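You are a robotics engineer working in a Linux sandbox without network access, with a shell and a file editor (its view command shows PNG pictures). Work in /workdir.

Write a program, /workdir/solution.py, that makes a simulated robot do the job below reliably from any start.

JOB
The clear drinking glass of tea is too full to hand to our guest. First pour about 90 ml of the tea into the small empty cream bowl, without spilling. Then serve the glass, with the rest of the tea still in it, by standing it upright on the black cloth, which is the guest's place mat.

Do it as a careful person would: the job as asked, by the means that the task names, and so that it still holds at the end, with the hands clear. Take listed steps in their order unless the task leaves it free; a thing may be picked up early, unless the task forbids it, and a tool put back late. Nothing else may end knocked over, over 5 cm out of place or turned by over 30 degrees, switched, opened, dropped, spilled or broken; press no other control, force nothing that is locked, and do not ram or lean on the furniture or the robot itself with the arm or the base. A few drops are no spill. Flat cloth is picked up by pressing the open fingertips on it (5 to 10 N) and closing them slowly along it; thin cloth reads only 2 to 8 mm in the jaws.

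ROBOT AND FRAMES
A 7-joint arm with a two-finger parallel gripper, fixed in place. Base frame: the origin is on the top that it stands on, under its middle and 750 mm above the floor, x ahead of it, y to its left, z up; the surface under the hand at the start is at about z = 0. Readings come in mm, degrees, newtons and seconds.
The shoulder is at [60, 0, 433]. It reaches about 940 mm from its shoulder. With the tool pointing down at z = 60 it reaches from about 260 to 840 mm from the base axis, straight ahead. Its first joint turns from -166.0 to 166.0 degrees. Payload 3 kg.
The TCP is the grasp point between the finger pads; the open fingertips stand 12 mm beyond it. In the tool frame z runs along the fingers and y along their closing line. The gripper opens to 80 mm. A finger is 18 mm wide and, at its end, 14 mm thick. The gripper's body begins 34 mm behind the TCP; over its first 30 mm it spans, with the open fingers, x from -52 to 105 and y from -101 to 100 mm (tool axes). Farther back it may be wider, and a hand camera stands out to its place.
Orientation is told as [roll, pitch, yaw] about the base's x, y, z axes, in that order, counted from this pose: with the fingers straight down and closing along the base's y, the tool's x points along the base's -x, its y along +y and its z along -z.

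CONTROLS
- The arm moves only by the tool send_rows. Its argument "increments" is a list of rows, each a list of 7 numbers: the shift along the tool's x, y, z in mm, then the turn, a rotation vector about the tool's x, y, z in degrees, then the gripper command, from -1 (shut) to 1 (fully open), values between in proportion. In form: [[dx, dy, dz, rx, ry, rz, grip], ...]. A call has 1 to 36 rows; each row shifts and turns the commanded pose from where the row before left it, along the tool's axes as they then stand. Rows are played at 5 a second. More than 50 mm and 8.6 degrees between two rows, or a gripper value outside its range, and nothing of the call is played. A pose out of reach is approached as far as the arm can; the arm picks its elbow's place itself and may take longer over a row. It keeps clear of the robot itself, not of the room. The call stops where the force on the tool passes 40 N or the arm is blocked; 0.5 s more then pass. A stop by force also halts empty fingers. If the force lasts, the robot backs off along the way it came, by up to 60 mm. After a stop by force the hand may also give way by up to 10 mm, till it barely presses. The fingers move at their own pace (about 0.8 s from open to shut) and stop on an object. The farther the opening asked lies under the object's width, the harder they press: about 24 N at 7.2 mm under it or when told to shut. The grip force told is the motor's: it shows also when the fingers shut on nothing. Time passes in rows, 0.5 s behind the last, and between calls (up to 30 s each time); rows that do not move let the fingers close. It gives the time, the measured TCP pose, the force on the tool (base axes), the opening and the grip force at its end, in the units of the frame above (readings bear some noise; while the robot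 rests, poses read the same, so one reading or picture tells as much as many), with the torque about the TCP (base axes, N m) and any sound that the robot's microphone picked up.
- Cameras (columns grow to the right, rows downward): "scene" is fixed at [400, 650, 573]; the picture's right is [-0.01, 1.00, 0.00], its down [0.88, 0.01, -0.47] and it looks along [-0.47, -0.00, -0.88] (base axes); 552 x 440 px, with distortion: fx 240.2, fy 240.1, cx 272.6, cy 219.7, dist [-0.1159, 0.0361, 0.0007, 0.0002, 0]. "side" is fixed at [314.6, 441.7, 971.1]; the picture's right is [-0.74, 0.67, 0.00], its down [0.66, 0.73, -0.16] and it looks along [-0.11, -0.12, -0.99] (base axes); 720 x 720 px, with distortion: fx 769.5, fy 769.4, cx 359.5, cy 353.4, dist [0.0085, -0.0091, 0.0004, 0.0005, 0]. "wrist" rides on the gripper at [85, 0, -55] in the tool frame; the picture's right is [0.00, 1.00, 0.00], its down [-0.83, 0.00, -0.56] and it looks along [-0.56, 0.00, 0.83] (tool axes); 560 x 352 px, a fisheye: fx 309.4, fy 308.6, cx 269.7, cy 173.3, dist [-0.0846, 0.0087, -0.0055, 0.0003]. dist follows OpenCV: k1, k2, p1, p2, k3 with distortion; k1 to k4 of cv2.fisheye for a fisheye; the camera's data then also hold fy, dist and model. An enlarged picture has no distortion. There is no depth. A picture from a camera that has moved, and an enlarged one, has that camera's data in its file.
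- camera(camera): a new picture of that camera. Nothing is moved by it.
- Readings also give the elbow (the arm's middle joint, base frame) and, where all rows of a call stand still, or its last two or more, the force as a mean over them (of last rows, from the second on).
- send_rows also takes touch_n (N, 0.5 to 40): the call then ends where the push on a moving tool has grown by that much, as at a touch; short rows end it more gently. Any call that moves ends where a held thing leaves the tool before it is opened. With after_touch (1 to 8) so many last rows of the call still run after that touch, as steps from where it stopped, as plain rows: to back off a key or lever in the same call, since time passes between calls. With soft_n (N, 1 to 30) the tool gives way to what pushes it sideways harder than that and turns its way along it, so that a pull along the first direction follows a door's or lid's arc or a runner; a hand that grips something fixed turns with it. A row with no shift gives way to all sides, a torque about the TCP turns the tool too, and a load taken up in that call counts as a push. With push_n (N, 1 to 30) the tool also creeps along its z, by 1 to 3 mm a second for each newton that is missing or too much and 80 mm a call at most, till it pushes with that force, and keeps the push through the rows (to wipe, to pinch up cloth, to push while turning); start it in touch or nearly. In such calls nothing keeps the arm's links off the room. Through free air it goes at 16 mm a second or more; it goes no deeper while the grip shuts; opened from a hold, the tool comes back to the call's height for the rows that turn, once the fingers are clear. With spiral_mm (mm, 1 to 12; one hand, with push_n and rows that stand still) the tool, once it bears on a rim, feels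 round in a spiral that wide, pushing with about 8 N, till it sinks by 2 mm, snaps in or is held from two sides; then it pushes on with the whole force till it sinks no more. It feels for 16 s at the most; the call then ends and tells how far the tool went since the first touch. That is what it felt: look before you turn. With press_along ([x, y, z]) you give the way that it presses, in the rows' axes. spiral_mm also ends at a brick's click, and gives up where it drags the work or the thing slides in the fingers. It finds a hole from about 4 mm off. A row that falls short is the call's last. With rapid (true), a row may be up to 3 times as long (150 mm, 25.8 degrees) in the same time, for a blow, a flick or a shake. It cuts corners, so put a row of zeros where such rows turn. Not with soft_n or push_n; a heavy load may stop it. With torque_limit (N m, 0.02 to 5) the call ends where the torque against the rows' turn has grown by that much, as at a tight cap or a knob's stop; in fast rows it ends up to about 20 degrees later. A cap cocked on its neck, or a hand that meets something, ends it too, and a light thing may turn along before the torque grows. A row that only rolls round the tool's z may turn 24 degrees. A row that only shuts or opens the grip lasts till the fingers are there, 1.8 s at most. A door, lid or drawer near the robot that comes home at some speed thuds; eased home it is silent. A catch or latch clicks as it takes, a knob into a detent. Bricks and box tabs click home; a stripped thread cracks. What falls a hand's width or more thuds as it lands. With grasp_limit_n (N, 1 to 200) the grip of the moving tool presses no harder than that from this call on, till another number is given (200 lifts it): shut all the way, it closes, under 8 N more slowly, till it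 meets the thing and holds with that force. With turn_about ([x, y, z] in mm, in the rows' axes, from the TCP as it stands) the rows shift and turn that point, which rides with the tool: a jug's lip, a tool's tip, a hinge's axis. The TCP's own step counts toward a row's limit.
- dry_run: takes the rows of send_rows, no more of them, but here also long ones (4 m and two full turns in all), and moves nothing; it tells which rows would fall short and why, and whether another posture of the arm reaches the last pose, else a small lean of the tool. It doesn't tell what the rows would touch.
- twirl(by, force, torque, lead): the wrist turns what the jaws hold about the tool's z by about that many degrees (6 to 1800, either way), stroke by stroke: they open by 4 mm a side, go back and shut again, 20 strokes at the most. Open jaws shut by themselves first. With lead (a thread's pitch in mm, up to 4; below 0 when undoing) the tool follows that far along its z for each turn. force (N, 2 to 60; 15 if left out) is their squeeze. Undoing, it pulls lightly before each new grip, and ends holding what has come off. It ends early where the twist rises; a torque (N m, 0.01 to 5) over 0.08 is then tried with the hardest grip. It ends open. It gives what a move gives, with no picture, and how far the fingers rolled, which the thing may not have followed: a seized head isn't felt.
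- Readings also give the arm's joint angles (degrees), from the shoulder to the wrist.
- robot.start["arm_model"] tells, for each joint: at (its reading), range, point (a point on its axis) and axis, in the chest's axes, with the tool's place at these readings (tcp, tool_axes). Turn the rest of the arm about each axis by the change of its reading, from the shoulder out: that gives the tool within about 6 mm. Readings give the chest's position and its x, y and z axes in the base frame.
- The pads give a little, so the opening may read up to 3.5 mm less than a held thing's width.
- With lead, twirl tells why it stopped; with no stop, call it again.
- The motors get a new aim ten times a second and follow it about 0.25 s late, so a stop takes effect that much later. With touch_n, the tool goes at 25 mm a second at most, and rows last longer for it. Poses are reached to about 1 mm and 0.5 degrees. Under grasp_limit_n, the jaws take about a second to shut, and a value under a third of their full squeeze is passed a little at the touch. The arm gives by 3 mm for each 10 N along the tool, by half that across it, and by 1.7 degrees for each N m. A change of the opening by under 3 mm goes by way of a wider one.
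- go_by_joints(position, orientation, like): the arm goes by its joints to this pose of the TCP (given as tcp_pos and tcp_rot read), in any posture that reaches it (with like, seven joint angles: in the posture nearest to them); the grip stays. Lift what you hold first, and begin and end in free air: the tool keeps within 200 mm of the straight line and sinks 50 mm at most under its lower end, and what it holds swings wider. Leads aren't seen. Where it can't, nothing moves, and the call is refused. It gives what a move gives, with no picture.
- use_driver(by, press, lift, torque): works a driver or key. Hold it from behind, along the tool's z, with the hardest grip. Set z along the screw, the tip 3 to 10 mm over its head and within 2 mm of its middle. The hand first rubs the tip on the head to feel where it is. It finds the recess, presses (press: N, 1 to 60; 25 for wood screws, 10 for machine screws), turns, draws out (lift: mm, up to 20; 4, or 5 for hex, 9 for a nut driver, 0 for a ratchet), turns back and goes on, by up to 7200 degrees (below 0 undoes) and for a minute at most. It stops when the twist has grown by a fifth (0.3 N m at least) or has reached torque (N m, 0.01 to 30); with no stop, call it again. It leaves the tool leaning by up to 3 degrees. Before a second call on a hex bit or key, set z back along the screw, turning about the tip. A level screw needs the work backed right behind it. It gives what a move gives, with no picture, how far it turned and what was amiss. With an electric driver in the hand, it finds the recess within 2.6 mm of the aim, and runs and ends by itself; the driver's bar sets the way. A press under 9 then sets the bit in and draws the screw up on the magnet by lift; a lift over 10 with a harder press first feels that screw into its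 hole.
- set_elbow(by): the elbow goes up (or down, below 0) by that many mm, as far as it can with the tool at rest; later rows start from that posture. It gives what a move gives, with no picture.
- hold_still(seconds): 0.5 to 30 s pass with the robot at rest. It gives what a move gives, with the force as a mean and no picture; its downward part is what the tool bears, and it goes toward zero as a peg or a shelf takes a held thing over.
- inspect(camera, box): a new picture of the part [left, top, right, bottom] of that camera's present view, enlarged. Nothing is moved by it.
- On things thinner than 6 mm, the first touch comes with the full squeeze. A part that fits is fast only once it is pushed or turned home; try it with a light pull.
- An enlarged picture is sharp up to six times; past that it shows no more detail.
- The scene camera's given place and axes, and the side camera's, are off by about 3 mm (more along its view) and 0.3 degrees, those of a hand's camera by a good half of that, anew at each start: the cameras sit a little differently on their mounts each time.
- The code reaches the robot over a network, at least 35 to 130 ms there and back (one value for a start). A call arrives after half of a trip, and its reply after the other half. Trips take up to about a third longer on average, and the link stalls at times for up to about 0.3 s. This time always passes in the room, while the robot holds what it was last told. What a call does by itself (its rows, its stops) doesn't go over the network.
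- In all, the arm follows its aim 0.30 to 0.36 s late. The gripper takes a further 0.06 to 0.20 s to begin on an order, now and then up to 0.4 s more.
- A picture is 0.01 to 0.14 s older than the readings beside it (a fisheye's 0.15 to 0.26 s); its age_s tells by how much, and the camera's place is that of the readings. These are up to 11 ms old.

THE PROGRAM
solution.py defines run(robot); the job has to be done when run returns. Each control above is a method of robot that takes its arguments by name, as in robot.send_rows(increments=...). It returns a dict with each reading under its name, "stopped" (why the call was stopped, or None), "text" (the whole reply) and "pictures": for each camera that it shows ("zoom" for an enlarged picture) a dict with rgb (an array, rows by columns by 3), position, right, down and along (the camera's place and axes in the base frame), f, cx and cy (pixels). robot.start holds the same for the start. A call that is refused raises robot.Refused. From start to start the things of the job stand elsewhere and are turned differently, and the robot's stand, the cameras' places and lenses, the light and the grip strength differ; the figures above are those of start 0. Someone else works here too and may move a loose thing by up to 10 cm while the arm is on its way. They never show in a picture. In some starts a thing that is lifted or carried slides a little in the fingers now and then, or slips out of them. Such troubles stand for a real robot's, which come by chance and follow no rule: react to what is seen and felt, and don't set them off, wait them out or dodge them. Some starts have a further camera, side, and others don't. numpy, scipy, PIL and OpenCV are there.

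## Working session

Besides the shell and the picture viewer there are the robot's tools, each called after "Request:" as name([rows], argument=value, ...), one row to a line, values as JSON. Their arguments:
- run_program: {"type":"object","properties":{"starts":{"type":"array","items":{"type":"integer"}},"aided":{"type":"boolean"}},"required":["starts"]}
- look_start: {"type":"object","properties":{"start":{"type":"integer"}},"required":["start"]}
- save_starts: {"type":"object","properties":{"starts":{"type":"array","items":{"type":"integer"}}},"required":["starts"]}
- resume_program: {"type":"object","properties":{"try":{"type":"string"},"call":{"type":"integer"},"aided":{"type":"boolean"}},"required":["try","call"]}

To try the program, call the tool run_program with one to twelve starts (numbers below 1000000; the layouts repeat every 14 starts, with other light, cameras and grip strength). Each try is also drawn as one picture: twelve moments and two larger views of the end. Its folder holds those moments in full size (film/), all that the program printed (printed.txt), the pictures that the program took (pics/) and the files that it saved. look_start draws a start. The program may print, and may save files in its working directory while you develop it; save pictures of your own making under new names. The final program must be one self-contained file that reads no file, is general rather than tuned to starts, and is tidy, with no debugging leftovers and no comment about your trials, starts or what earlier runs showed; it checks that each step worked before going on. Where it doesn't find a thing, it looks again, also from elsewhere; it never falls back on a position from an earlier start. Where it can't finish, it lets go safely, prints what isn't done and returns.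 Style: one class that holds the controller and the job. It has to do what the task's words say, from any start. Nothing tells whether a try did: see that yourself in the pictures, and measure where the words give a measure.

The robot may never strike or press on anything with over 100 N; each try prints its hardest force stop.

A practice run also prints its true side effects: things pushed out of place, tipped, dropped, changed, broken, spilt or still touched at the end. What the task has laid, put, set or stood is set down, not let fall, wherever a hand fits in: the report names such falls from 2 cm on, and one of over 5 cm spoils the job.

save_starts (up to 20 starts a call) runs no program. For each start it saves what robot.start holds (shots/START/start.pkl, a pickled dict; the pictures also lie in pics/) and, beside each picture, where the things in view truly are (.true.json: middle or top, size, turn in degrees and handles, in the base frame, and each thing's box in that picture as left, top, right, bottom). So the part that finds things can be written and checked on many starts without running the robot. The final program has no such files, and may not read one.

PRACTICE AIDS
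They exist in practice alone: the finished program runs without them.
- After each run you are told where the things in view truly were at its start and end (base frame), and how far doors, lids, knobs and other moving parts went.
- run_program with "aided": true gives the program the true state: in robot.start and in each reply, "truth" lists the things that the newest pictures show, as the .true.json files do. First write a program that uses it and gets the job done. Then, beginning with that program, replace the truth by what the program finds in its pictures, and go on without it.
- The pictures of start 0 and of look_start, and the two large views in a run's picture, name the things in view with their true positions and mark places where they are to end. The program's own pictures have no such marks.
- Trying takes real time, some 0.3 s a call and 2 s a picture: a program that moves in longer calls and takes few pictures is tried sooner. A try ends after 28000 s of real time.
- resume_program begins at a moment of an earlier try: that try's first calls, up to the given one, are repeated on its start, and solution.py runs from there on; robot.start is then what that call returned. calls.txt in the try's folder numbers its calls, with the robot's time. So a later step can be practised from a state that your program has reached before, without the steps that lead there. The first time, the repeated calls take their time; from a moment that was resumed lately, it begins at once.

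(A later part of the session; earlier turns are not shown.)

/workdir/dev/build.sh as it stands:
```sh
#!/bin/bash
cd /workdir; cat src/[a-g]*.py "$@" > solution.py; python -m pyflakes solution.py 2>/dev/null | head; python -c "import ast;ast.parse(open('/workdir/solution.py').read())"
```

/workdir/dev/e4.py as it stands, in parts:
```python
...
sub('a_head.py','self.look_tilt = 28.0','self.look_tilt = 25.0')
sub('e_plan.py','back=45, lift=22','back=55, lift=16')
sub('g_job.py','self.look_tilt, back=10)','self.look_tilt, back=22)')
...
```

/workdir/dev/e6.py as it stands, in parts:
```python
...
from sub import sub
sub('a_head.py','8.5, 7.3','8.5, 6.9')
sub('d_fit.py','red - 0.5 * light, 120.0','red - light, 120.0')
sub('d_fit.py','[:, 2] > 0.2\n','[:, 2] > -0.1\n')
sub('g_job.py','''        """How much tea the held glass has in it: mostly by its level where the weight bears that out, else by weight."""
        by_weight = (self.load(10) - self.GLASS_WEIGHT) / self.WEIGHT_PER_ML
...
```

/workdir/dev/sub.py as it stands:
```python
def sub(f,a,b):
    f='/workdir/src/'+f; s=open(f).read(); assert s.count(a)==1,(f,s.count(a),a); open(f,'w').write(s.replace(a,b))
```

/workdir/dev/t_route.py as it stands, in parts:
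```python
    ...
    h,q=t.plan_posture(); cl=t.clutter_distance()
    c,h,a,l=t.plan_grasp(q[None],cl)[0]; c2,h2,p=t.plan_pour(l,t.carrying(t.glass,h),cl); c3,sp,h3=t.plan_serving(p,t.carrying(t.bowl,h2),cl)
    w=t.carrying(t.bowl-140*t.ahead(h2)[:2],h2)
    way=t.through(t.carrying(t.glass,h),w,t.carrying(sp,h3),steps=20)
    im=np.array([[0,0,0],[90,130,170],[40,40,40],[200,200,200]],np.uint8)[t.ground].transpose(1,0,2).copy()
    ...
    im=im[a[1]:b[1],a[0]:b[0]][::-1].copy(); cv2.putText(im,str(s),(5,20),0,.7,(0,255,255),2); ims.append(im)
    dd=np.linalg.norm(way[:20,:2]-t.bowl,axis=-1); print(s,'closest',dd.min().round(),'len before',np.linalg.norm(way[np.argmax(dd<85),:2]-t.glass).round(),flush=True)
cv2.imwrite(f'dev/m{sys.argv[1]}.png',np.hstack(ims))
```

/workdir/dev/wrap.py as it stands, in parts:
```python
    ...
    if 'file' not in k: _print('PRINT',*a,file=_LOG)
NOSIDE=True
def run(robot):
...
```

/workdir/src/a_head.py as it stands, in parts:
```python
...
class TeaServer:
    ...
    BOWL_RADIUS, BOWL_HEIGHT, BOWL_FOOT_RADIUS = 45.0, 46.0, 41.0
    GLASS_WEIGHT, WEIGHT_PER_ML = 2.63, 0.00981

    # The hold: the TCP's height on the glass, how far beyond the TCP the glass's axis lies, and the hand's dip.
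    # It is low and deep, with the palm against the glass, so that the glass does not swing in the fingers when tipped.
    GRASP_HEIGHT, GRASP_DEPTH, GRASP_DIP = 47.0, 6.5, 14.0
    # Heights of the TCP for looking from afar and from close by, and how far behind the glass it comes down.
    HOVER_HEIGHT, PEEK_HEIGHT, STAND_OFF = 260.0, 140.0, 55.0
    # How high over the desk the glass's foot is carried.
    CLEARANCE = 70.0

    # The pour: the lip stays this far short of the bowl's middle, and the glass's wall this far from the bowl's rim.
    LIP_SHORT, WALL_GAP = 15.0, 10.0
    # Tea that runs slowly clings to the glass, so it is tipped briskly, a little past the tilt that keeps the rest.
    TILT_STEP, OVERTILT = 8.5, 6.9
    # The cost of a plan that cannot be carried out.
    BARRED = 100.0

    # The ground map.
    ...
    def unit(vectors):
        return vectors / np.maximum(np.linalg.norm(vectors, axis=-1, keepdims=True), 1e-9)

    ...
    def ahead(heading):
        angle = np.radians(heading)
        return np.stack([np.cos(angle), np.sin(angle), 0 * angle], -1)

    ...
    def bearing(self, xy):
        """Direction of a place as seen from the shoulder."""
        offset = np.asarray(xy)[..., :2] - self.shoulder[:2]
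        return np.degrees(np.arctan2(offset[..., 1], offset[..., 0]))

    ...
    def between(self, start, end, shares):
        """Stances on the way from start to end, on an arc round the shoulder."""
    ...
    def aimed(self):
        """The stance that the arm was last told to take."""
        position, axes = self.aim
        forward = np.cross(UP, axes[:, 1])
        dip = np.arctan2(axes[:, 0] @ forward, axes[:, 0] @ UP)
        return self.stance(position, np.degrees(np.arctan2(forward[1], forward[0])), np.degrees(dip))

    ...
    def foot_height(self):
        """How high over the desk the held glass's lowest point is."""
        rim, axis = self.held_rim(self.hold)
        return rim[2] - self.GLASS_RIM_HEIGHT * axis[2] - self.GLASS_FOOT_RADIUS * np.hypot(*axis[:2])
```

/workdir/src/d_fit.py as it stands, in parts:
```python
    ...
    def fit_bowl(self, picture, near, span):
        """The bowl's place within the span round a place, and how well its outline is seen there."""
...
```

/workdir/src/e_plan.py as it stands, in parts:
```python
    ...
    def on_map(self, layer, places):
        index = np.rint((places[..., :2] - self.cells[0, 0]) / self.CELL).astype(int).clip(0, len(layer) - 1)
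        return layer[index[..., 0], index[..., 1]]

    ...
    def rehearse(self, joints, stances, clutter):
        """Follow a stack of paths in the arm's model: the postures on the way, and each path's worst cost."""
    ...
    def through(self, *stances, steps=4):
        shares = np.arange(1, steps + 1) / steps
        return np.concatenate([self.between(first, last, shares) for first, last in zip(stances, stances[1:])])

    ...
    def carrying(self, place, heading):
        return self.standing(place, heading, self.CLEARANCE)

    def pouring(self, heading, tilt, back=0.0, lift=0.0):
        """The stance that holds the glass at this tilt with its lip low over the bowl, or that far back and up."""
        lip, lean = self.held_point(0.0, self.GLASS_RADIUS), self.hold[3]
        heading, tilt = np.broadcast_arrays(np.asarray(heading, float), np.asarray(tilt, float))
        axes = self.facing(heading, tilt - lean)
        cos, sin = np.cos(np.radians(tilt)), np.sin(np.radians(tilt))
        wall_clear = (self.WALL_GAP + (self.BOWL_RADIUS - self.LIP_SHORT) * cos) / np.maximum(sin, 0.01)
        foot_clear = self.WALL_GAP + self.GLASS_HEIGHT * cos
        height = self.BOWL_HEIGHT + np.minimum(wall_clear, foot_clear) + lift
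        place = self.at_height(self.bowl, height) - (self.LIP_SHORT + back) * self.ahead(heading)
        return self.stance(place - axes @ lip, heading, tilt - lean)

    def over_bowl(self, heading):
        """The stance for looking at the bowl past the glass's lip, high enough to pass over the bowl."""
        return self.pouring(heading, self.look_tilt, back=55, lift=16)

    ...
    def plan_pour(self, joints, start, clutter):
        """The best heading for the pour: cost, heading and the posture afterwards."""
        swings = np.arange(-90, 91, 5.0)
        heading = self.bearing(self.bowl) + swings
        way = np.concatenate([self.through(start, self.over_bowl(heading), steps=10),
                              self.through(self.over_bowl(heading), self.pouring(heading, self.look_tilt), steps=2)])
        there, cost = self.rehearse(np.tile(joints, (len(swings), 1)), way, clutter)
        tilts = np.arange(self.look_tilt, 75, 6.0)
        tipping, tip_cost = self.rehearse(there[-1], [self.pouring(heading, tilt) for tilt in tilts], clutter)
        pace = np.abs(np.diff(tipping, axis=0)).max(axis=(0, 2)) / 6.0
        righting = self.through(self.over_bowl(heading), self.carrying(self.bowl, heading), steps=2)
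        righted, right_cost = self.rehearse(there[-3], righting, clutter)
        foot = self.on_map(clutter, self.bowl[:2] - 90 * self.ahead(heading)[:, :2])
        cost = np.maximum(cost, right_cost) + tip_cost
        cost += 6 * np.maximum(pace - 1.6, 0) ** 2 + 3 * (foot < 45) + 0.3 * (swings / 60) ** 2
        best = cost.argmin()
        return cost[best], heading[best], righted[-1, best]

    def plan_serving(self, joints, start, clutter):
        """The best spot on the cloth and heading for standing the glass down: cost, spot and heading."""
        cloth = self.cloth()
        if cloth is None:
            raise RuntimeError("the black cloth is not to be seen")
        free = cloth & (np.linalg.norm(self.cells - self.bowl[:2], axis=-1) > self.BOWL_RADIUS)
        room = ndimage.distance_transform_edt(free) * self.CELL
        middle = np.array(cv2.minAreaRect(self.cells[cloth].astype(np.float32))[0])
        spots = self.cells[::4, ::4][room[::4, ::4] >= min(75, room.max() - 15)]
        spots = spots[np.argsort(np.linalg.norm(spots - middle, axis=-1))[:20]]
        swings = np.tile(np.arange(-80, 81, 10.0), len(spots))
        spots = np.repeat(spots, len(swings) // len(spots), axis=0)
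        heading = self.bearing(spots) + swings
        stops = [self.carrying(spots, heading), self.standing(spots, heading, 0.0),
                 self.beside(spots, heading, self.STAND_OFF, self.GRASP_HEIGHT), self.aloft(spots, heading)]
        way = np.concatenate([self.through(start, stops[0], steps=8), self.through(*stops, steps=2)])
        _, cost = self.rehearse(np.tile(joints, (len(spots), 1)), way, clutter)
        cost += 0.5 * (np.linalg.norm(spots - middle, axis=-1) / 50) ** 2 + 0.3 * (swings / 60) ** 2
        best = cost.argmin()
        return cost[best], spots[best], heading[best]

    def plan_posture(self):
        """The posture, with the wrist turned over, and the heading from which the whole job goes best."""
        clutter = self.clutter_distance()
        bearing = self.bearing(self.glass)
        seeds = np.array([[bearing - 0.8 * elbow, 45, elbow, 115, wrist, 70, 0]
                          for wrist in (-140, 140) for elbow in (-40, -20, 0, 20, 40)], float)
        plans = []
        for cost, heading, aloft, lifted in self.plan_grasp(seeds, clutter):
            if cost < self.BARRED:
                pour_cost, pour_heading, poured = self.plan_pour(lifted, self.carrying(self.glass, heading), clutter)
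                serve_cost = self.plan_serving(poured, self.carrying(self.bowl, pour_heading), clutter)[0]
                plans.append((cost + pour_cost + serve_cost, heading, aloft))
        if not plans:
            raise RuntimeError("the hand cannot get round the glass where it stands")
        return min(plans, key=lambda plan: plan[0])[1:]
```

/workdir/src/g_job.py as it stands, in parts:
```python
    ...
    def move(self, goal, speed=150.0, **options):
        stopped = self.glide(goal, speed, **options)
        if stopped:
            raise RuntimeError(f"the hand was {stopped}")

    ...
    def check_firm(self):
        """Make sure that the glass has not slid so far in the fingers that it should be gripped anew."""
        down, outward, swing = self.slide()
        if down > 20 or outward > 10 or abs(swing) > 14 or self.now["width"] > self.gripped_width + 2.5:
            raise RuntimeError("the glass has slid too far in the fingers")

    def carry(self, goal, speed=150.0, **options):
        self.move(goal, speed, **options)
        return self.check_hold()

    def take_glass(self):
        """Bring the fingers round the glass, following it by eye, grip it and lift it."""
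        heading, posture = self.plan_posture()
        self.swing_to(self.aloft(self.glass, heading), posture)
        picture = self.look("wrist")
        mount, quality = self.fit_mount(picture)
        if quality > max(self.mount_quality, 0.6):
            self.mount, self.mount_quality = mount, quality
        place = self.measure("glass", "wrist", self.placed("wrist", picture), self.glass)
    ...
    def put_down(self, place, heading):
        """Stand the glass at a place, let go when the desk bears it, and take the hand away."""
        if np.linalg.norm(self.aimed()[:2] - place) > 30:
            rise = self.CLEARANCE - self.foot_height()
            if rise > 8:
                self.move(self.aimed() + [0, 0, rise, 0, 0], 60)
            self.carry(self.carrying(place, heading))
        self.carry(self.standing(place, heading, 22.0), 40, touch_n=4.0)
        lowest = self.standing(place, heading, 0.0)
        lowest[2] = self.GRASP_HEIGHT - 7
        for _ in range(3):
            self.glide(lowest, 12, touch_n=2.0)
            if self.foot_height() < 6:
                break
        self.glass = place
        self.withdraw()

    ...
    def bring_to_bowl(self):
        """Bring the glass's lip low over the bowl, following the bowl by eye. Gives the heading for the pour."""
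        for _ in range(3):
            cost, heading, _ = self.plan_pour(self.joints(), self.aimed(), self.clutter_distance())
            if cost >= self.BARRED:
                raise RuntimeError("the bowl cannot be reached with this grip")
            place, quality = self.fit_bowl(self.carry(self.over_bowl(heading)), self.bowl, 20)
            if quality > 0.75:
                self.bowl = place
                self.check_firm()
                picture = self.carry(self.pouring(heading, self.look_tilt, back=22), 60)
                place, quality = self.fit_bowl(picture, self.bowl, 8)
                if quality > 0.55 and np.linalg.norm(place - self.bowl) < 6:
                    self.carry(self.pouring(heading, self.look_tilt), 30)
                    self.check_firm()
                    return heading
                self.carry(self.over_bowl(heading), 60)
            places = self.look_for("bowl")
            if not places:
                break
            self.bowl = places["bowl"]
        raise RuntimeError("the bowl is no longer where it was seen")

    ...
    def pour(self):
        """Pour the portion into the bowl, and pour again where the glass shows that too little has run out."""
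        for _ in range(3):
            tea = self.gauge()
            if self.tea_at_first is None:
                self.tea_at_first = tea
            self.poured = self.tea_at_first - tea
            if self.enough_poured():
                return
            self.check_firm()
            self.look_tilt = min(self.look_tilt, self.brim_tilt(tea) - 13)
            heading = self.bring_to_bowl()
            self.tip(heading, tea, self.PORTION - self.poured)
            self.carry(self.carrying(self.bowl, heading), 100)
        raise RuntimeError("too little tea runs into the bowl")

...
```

View /workdir/dev/m.png

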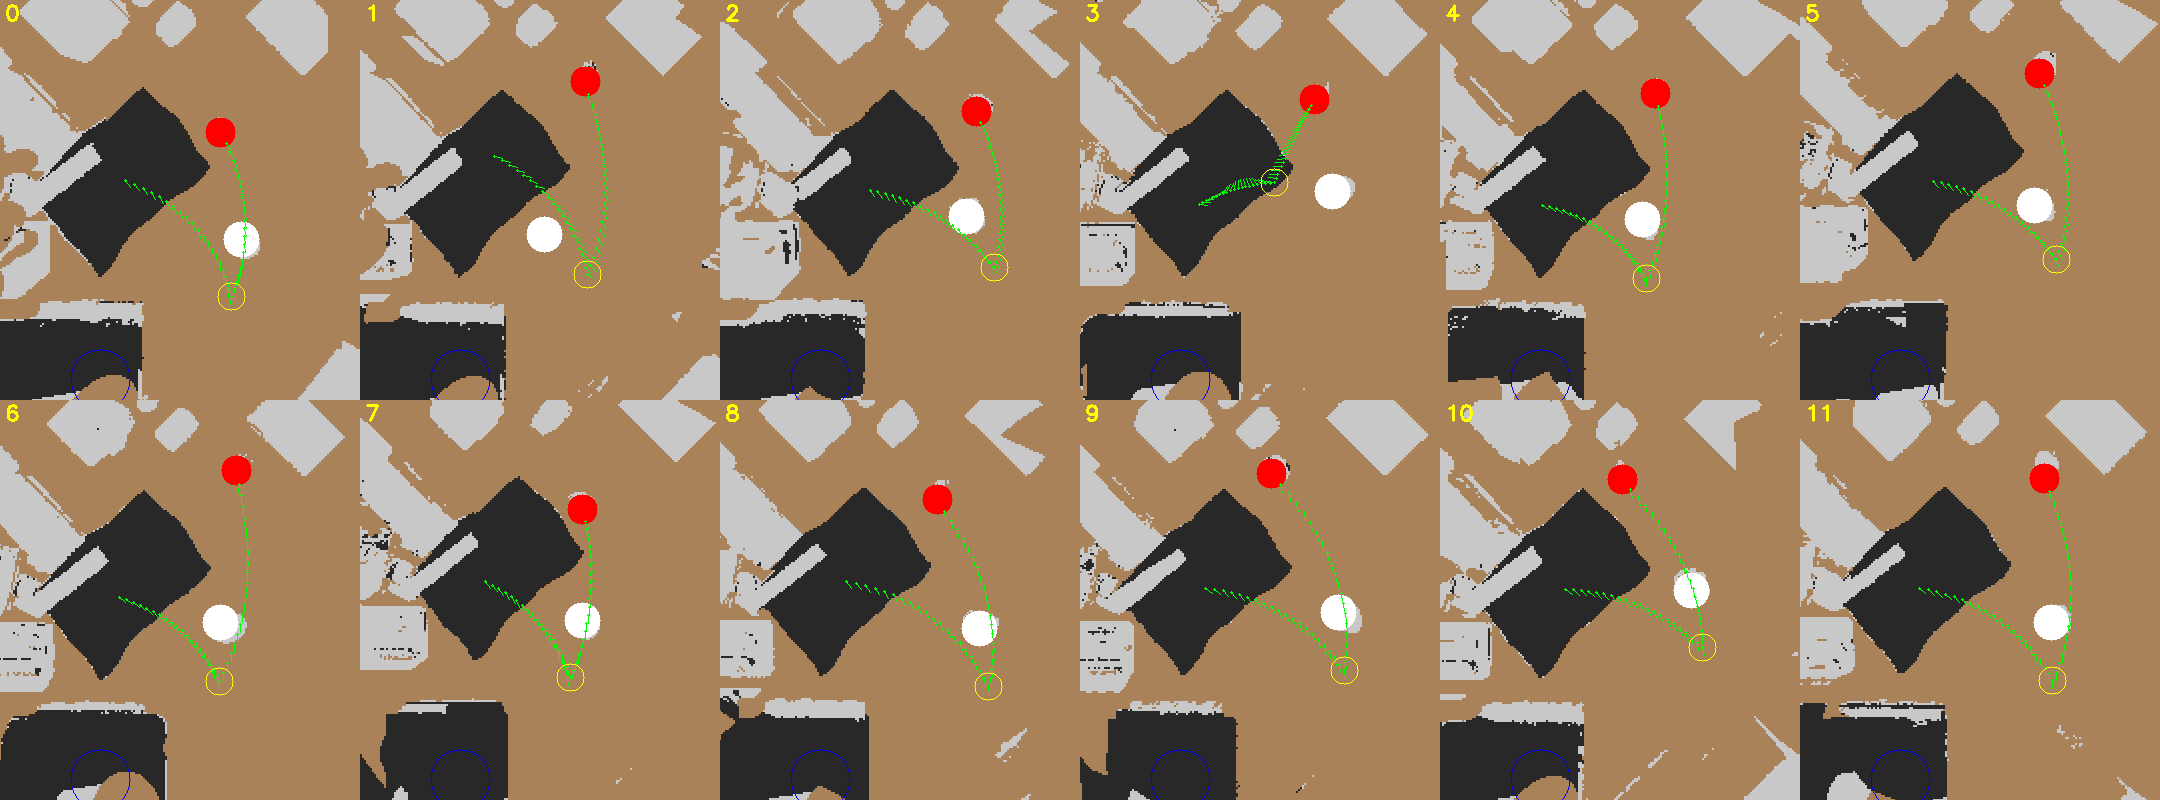

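```bash
cd /workdir; cp -r src src_v2; cat > dev/e7.py <<'E'
import sys; sys.path.insert(0,'dev')
from sub import sub
sub('a_head.py','''    # How high over the desk the glass's foot is carried.
    CLEARANCE = 70.0
''','''    # The glass is carried upright, with its foot this high over the desk and this far from the bowl's middle.
    CLEARANCE, BERTH = 70.0, 120.0
''')
sub('e_plan.py','''    def pouring(self''','''    def before_bowl(self, heading):
        """The stance that holds the glass upright in front of the bowl."""
        return self.carrying(self.bowl - (self.BERTH + 15) * self.ahead(heading)[..., :2], heading)

    def detour(self, start, end):
        """A stop between two stances that leads the held glass past the bowl instead of over it."""
        way = self.between(start, end, np.linspace(0.1, 0.9, 200))
        nearest = np.linalg.norm(way[..., :2] - self.bowl, axis=-1).argmin(0)
        stop = np.take_along_axis(way, nearest[None, ..., None], 0)[0]
        offset = stop[..., :2] - self.bowl
        distance = np.linalg.norm(offset, axis=-1, keepdims=True)
        stop[..., :2] = self.bowl + self.unit(offset) * np.maximum(distance, self.BERTH)
        return stop

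    def pouring(self''')
sub('e_plan.py','''        way = np.concatenate([self.through(start, self.over_bowl(heading), steps=10),
                              self.through(self.over_bowl(heading), self.pouring(heading, self.look_tilt), steps=2)])
''','''        stops = [self.before_bowl(heading), self.over_bowl(heading), self.pouring(heading, self.look_tilt)]
        way = np.concatenate([self.through(start, self.detour(start, stops[0]), stops[0]), self.through(*stops, steps=2)])
''')
sub('e_plan.py','''        righting = self.through(self.over_bowl(heading), self.carrying(self.bowl, heading), steps=2)
        righted, right_cost = self.rehearse(there[-3], righting, clutter)
        foot = self.on_map(clutter, self.bowl[:2] - 90 * self.ahead(heading)[:, :2])
        cost = np.maximum(cost, right_cost) + tip_cost
        cost += 6 * np.maximum(pace - 1.6, 0) ** 2 + 3 * (foot < 45) + 0.3 * (swings / 60) ** 2
        best = cost.argmin()
        return cost[best], heading[best], righted[-1, best]
''','''        foot = self.on_map(clutter, self.bowl - 90 * self.ahead(heading)[:, :2])
        cost += tip_cost + 6 * np.maximum(pace - 1.6, 0) ** 2 + 3 * (foot < 45) + 0.3 * (swings / 60) ** 2
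        best = cost.argmin()
        return cost[best], heading[best], there[-5, best]
''')
sub('e_plan.py','"""The best heading for the pour: cost, heading and the posture afterwards."""','"""The best heading for the pour: cost, heading and the posture in front of the bowl."""')
sub('e_plan.py','''        way = np.concatenate([self.through(start, stops[0], steps=8), self.through(*stops, steps=2)])
''','''        way = np.concatenate([self.through(start, self.detour(start, stops[0]), stops[0]), self.through(*stops, steps=2)])
''')
sub('e_plan.py','self.plan_serving(poured, self.carrying(self.bowl, pour_heading), clutter)','self.plan_serving(poured, self.before_bowl(pour_heading), clutter)')
sub('g_job.py','''    def take_glass(self''','''    def ferry(self, goal):
        """Carry the glass across the desk, clear of what lies there."""
        rise = self.CLEARANCE - self.foot_height()
        if rise > 8:
            self.move(self.aimed() + [0, 0, rise, 0, 0], 60)
        self.move(self.detour(self.aimed(), goal))
        self.carry(goal)

    def take_glass(self''')
sub('g_job.py','''            rise = self.CLEARANCE - self.foot_height()
            if rise > 8:
                self.move(self.aimed() + [0, 0, rise, 0, 0], 60)
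            self.carry(self.carrying(place, heading))
''','''            self.ferry(self.carrying(place, heading))
''')
sub('g_job.py','''            place, quality = self.fit_bowl(self.carry(self.over_bowl(heading)), self.bowl, 20)
''','''            self.ferry(self.before_bowl(heading))
            self.check_firm()
            place, quality = self.fit_bowl(self.carry(self.over_bowl(heading), 60), self.bowl, 20)
''')
sub('g_job.py','''                self.carry(self.over_bowl(heading), 60)
            places''','''            self.carry(self.before_bowl(heading), 60)
            places''')
sub('g_job.py','''            self.carry(self.carrying(self.bowl, heading), 100)
''','''            self.carry(self.before_bowl(heading), 100)
''')
E
python dev/e7.py; sed -i 's/t.carrying(t.bowl,h2)/t.before_bowl(h2)/' dev/t_plan3.py dev/t_route.py
python - <<'E'
s=open('/workdir/dev/t_route.py').read()
s=s.replace("w=t.carrying(t.bowl-140*t.ahead(h2)[:2],h2)","w=t.before_bowl(h2); A=t.carrying(t.glass,h); Z=t.carrying(sp,h3)").replace("way=t.through(t.carrying(t.glass,h),w,t.carrying(sp,h3),steps=20)","way=t.through(A,t.detour(A,w),w,t.detour(w,Z),Z,steps=10)")
s=s.replace("dd=np.linalg.norm(way[:20,:2]","dd=np.linalg.norm(way[:,:2]").replace("'len before',np.linalg.norm(way[np.argmax(dd<85),:2]-t.glass).round()","f'grasp {c:.1f} {h-t.bearing(t.glass):.0f} pour {c2:.1f} {h2-t.bearing(t.bowl):.0f} serve {c3:.1f} {h3-t.bearing(sp):.0f}',np.linalg.norm(sp-np.array(th['work cloth']['centre'][:2])).round()")
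open('/workdir/dev/t_route.py','w').write(s)
E
(python dev/t_route.py 0 0 1 2 3 4 5 12 > dev/p1.txt & python dev/t_route.py 1 6 7 8 9 10 11 13 > dev/p2.txt; wait); cat dev/p1.txt dev/p2.txt; python -c "
import cv2,numpy as np
cv2.imwrite('dev/m.png',cv2.resize(np.vstack([cv2.imread('dev/m0.png'),cv2.imread('dev/m1.png')]),None,fx=.7,fy=.7,interpolation=cv2.INTER_AREA))"
```

```text
0 closest 139.0 grasp 0.1 -30 pour 0.3 -60 serve 0.6 80 9.0
1 closest 110.0 grasp 0.0 20 pour 0.4 70 serve 2.1 80 66.0
2 closest 102.0 grasp 0.3 55 pour 0.4 65 serve 0.2 40 19.0
3 closest 137.0 grasp 0.0 -20 pour 0.4 -65 serve 1.1 80 61.0
4 closest 137.0 grasp 0.1 -25 pour 0.4 -70 serve 2.8 -20 63.0
5 closest 107.0 grasp 0.1 35 pour 0.2 50 serve 0.3 40 35.0
12 closest 108.0 grasp 1.7 20 pour 0.2 50 serve 0.3 50 22.0
6 closest 97.0 grasp 0.0 20 pour 0.5 75 serve 1.4 40 22.0
7 closest 132.0 grasp 0.1 -30 pour 0.3 -60 serve 1.0 -30 54.0
8 closest 102.0 grasp 0.1 20 pour 0.3 60 serve 0.2 40 9.0
9 closest 95.0 grasp 0.1 25 pour 0.2 40 serve 0.3 50 22.0
10 closest 90.0 grasp 0.1 25 pour 0.1 40 serve 0.3 50 22.0
11 closest 100.0 grasp 0.1 35 pour 0.1 40 serve 0.3 50 23.0
13 closest 42.0 grasp 3.3 20 pour 0.1 40 serve 0.2 50 20.0
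```

View /workdir/dev/m.png

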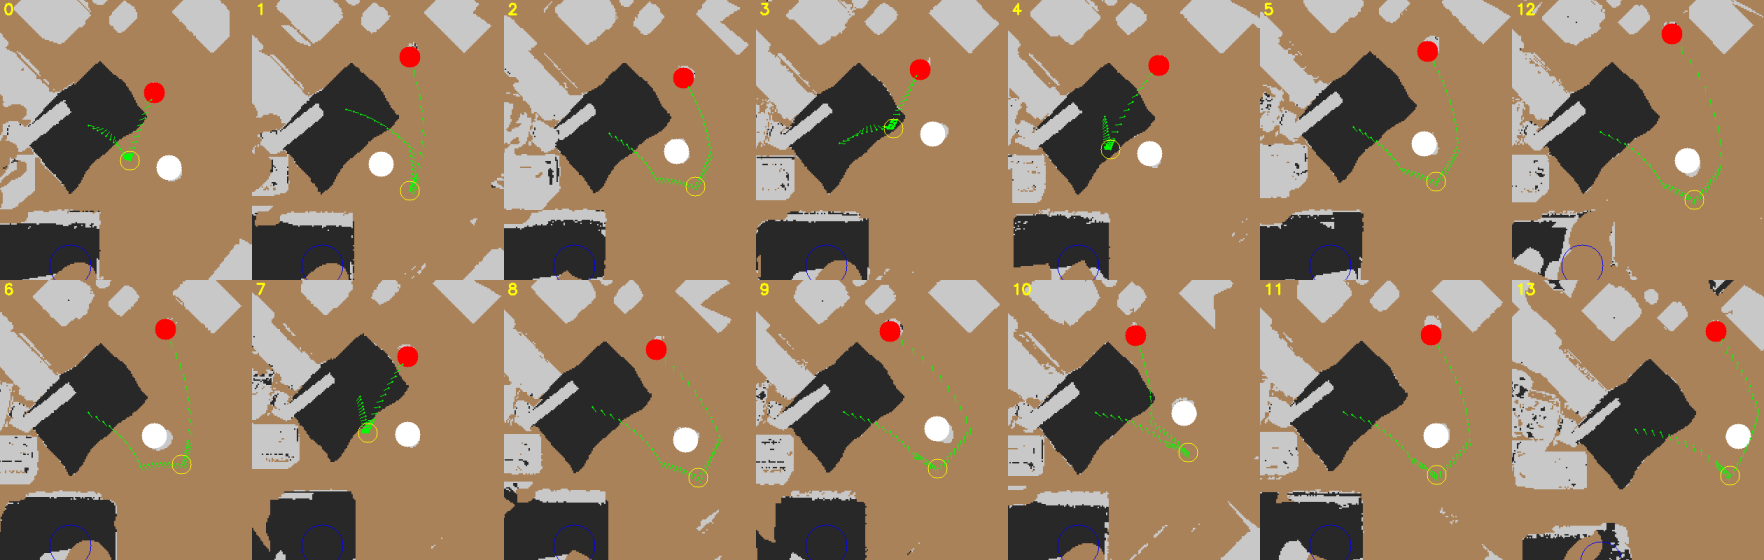

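```bash
cd /workdir; cat > dev/e8.py <<'E'
import sys; sys.path.insert(0,'dev')
from sub import sub
sub('e_plan.py','''        way = self.between(start, end, np.linspace(0.1, 0.9, 200))
        nearest = np.linalg.norm(way[..., :2] - self.bowl, axis=-1).argmin(0)
        stop = np.take_along_axis(way, nearest[None, ..., None], 0)[0]
        offset = stop[..., :2] - self.bowl
        distance = np.linalg.norm(offset, axis=-1, keepdims=True)
        stop[..., :2] = self.bowl + self.unit(offset) * np.maximum(distance, self.BERTH)
        return stop
''','''        way = self.between(start, end, np.linspace(0.1, 0.9, 60))
        offset = way[..., :2] - self.bowl
        distance = np.linalg.norm(offset, axis=-1, keepdims=True)
        across = self.unit(np.gradient(offset, axis=0))[..., ::-1] * [-1, 1]
        side = (offset * across).sum(-1, keepdims=True)
        wanted = np.sqrt(side ** 2 + np.maximum(self.BERTH ** 2 - distance ** 2, 0))
        way[..., :2] += across * (np.copysign(wanted, side) - side)
        return np.take_along_axis(way, distance.argmin(0)[None], 0)[0]
''')
E
python dev/e8.py; (python dev/t_route.py 0 0 4 7 13 > dev/p1.txt & python dev/t_route.py 1 1 10 27 41 > dev/p2.txt; wait); cat dev/p1.txt dev/p2.txt; sed -i 's/^NOSIDE=True/NOSIDE=False/' dev/wrap.py;  dev/build.sh dev/wrap.py
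```

```text
0 closest 139.0 grasp 0.1 -30 pour 0.3 -60 serve 0.6 80 9.0
4 closest 137.0 grasp 0.1 -25 pour 0.4 -70 serve 2.8 -20 63.0
7 closest 132.0 grasp 0.1 -30 pour 0.3 -60 serve 1.0 -30 54.0
13 closest 88.0 grasp 3.3 20 pour 0.1 40 serve 0.2 50 20.0
1 closest 110.0 grasp 0.0 20 pour 0.4 70 serve 2.1 80 66.0
10 closest 92.0 grasp 0.1 25 pour 0.1 40 serve 0.3 50 22.0
27 closest 88.0 grasp 3.3 20 pour 0.1 40 serve 0.2 50 1.0
41 closest 88.0 grasp 3.3 20 pour 0.1 40 serve 0.2 50 29.0
```

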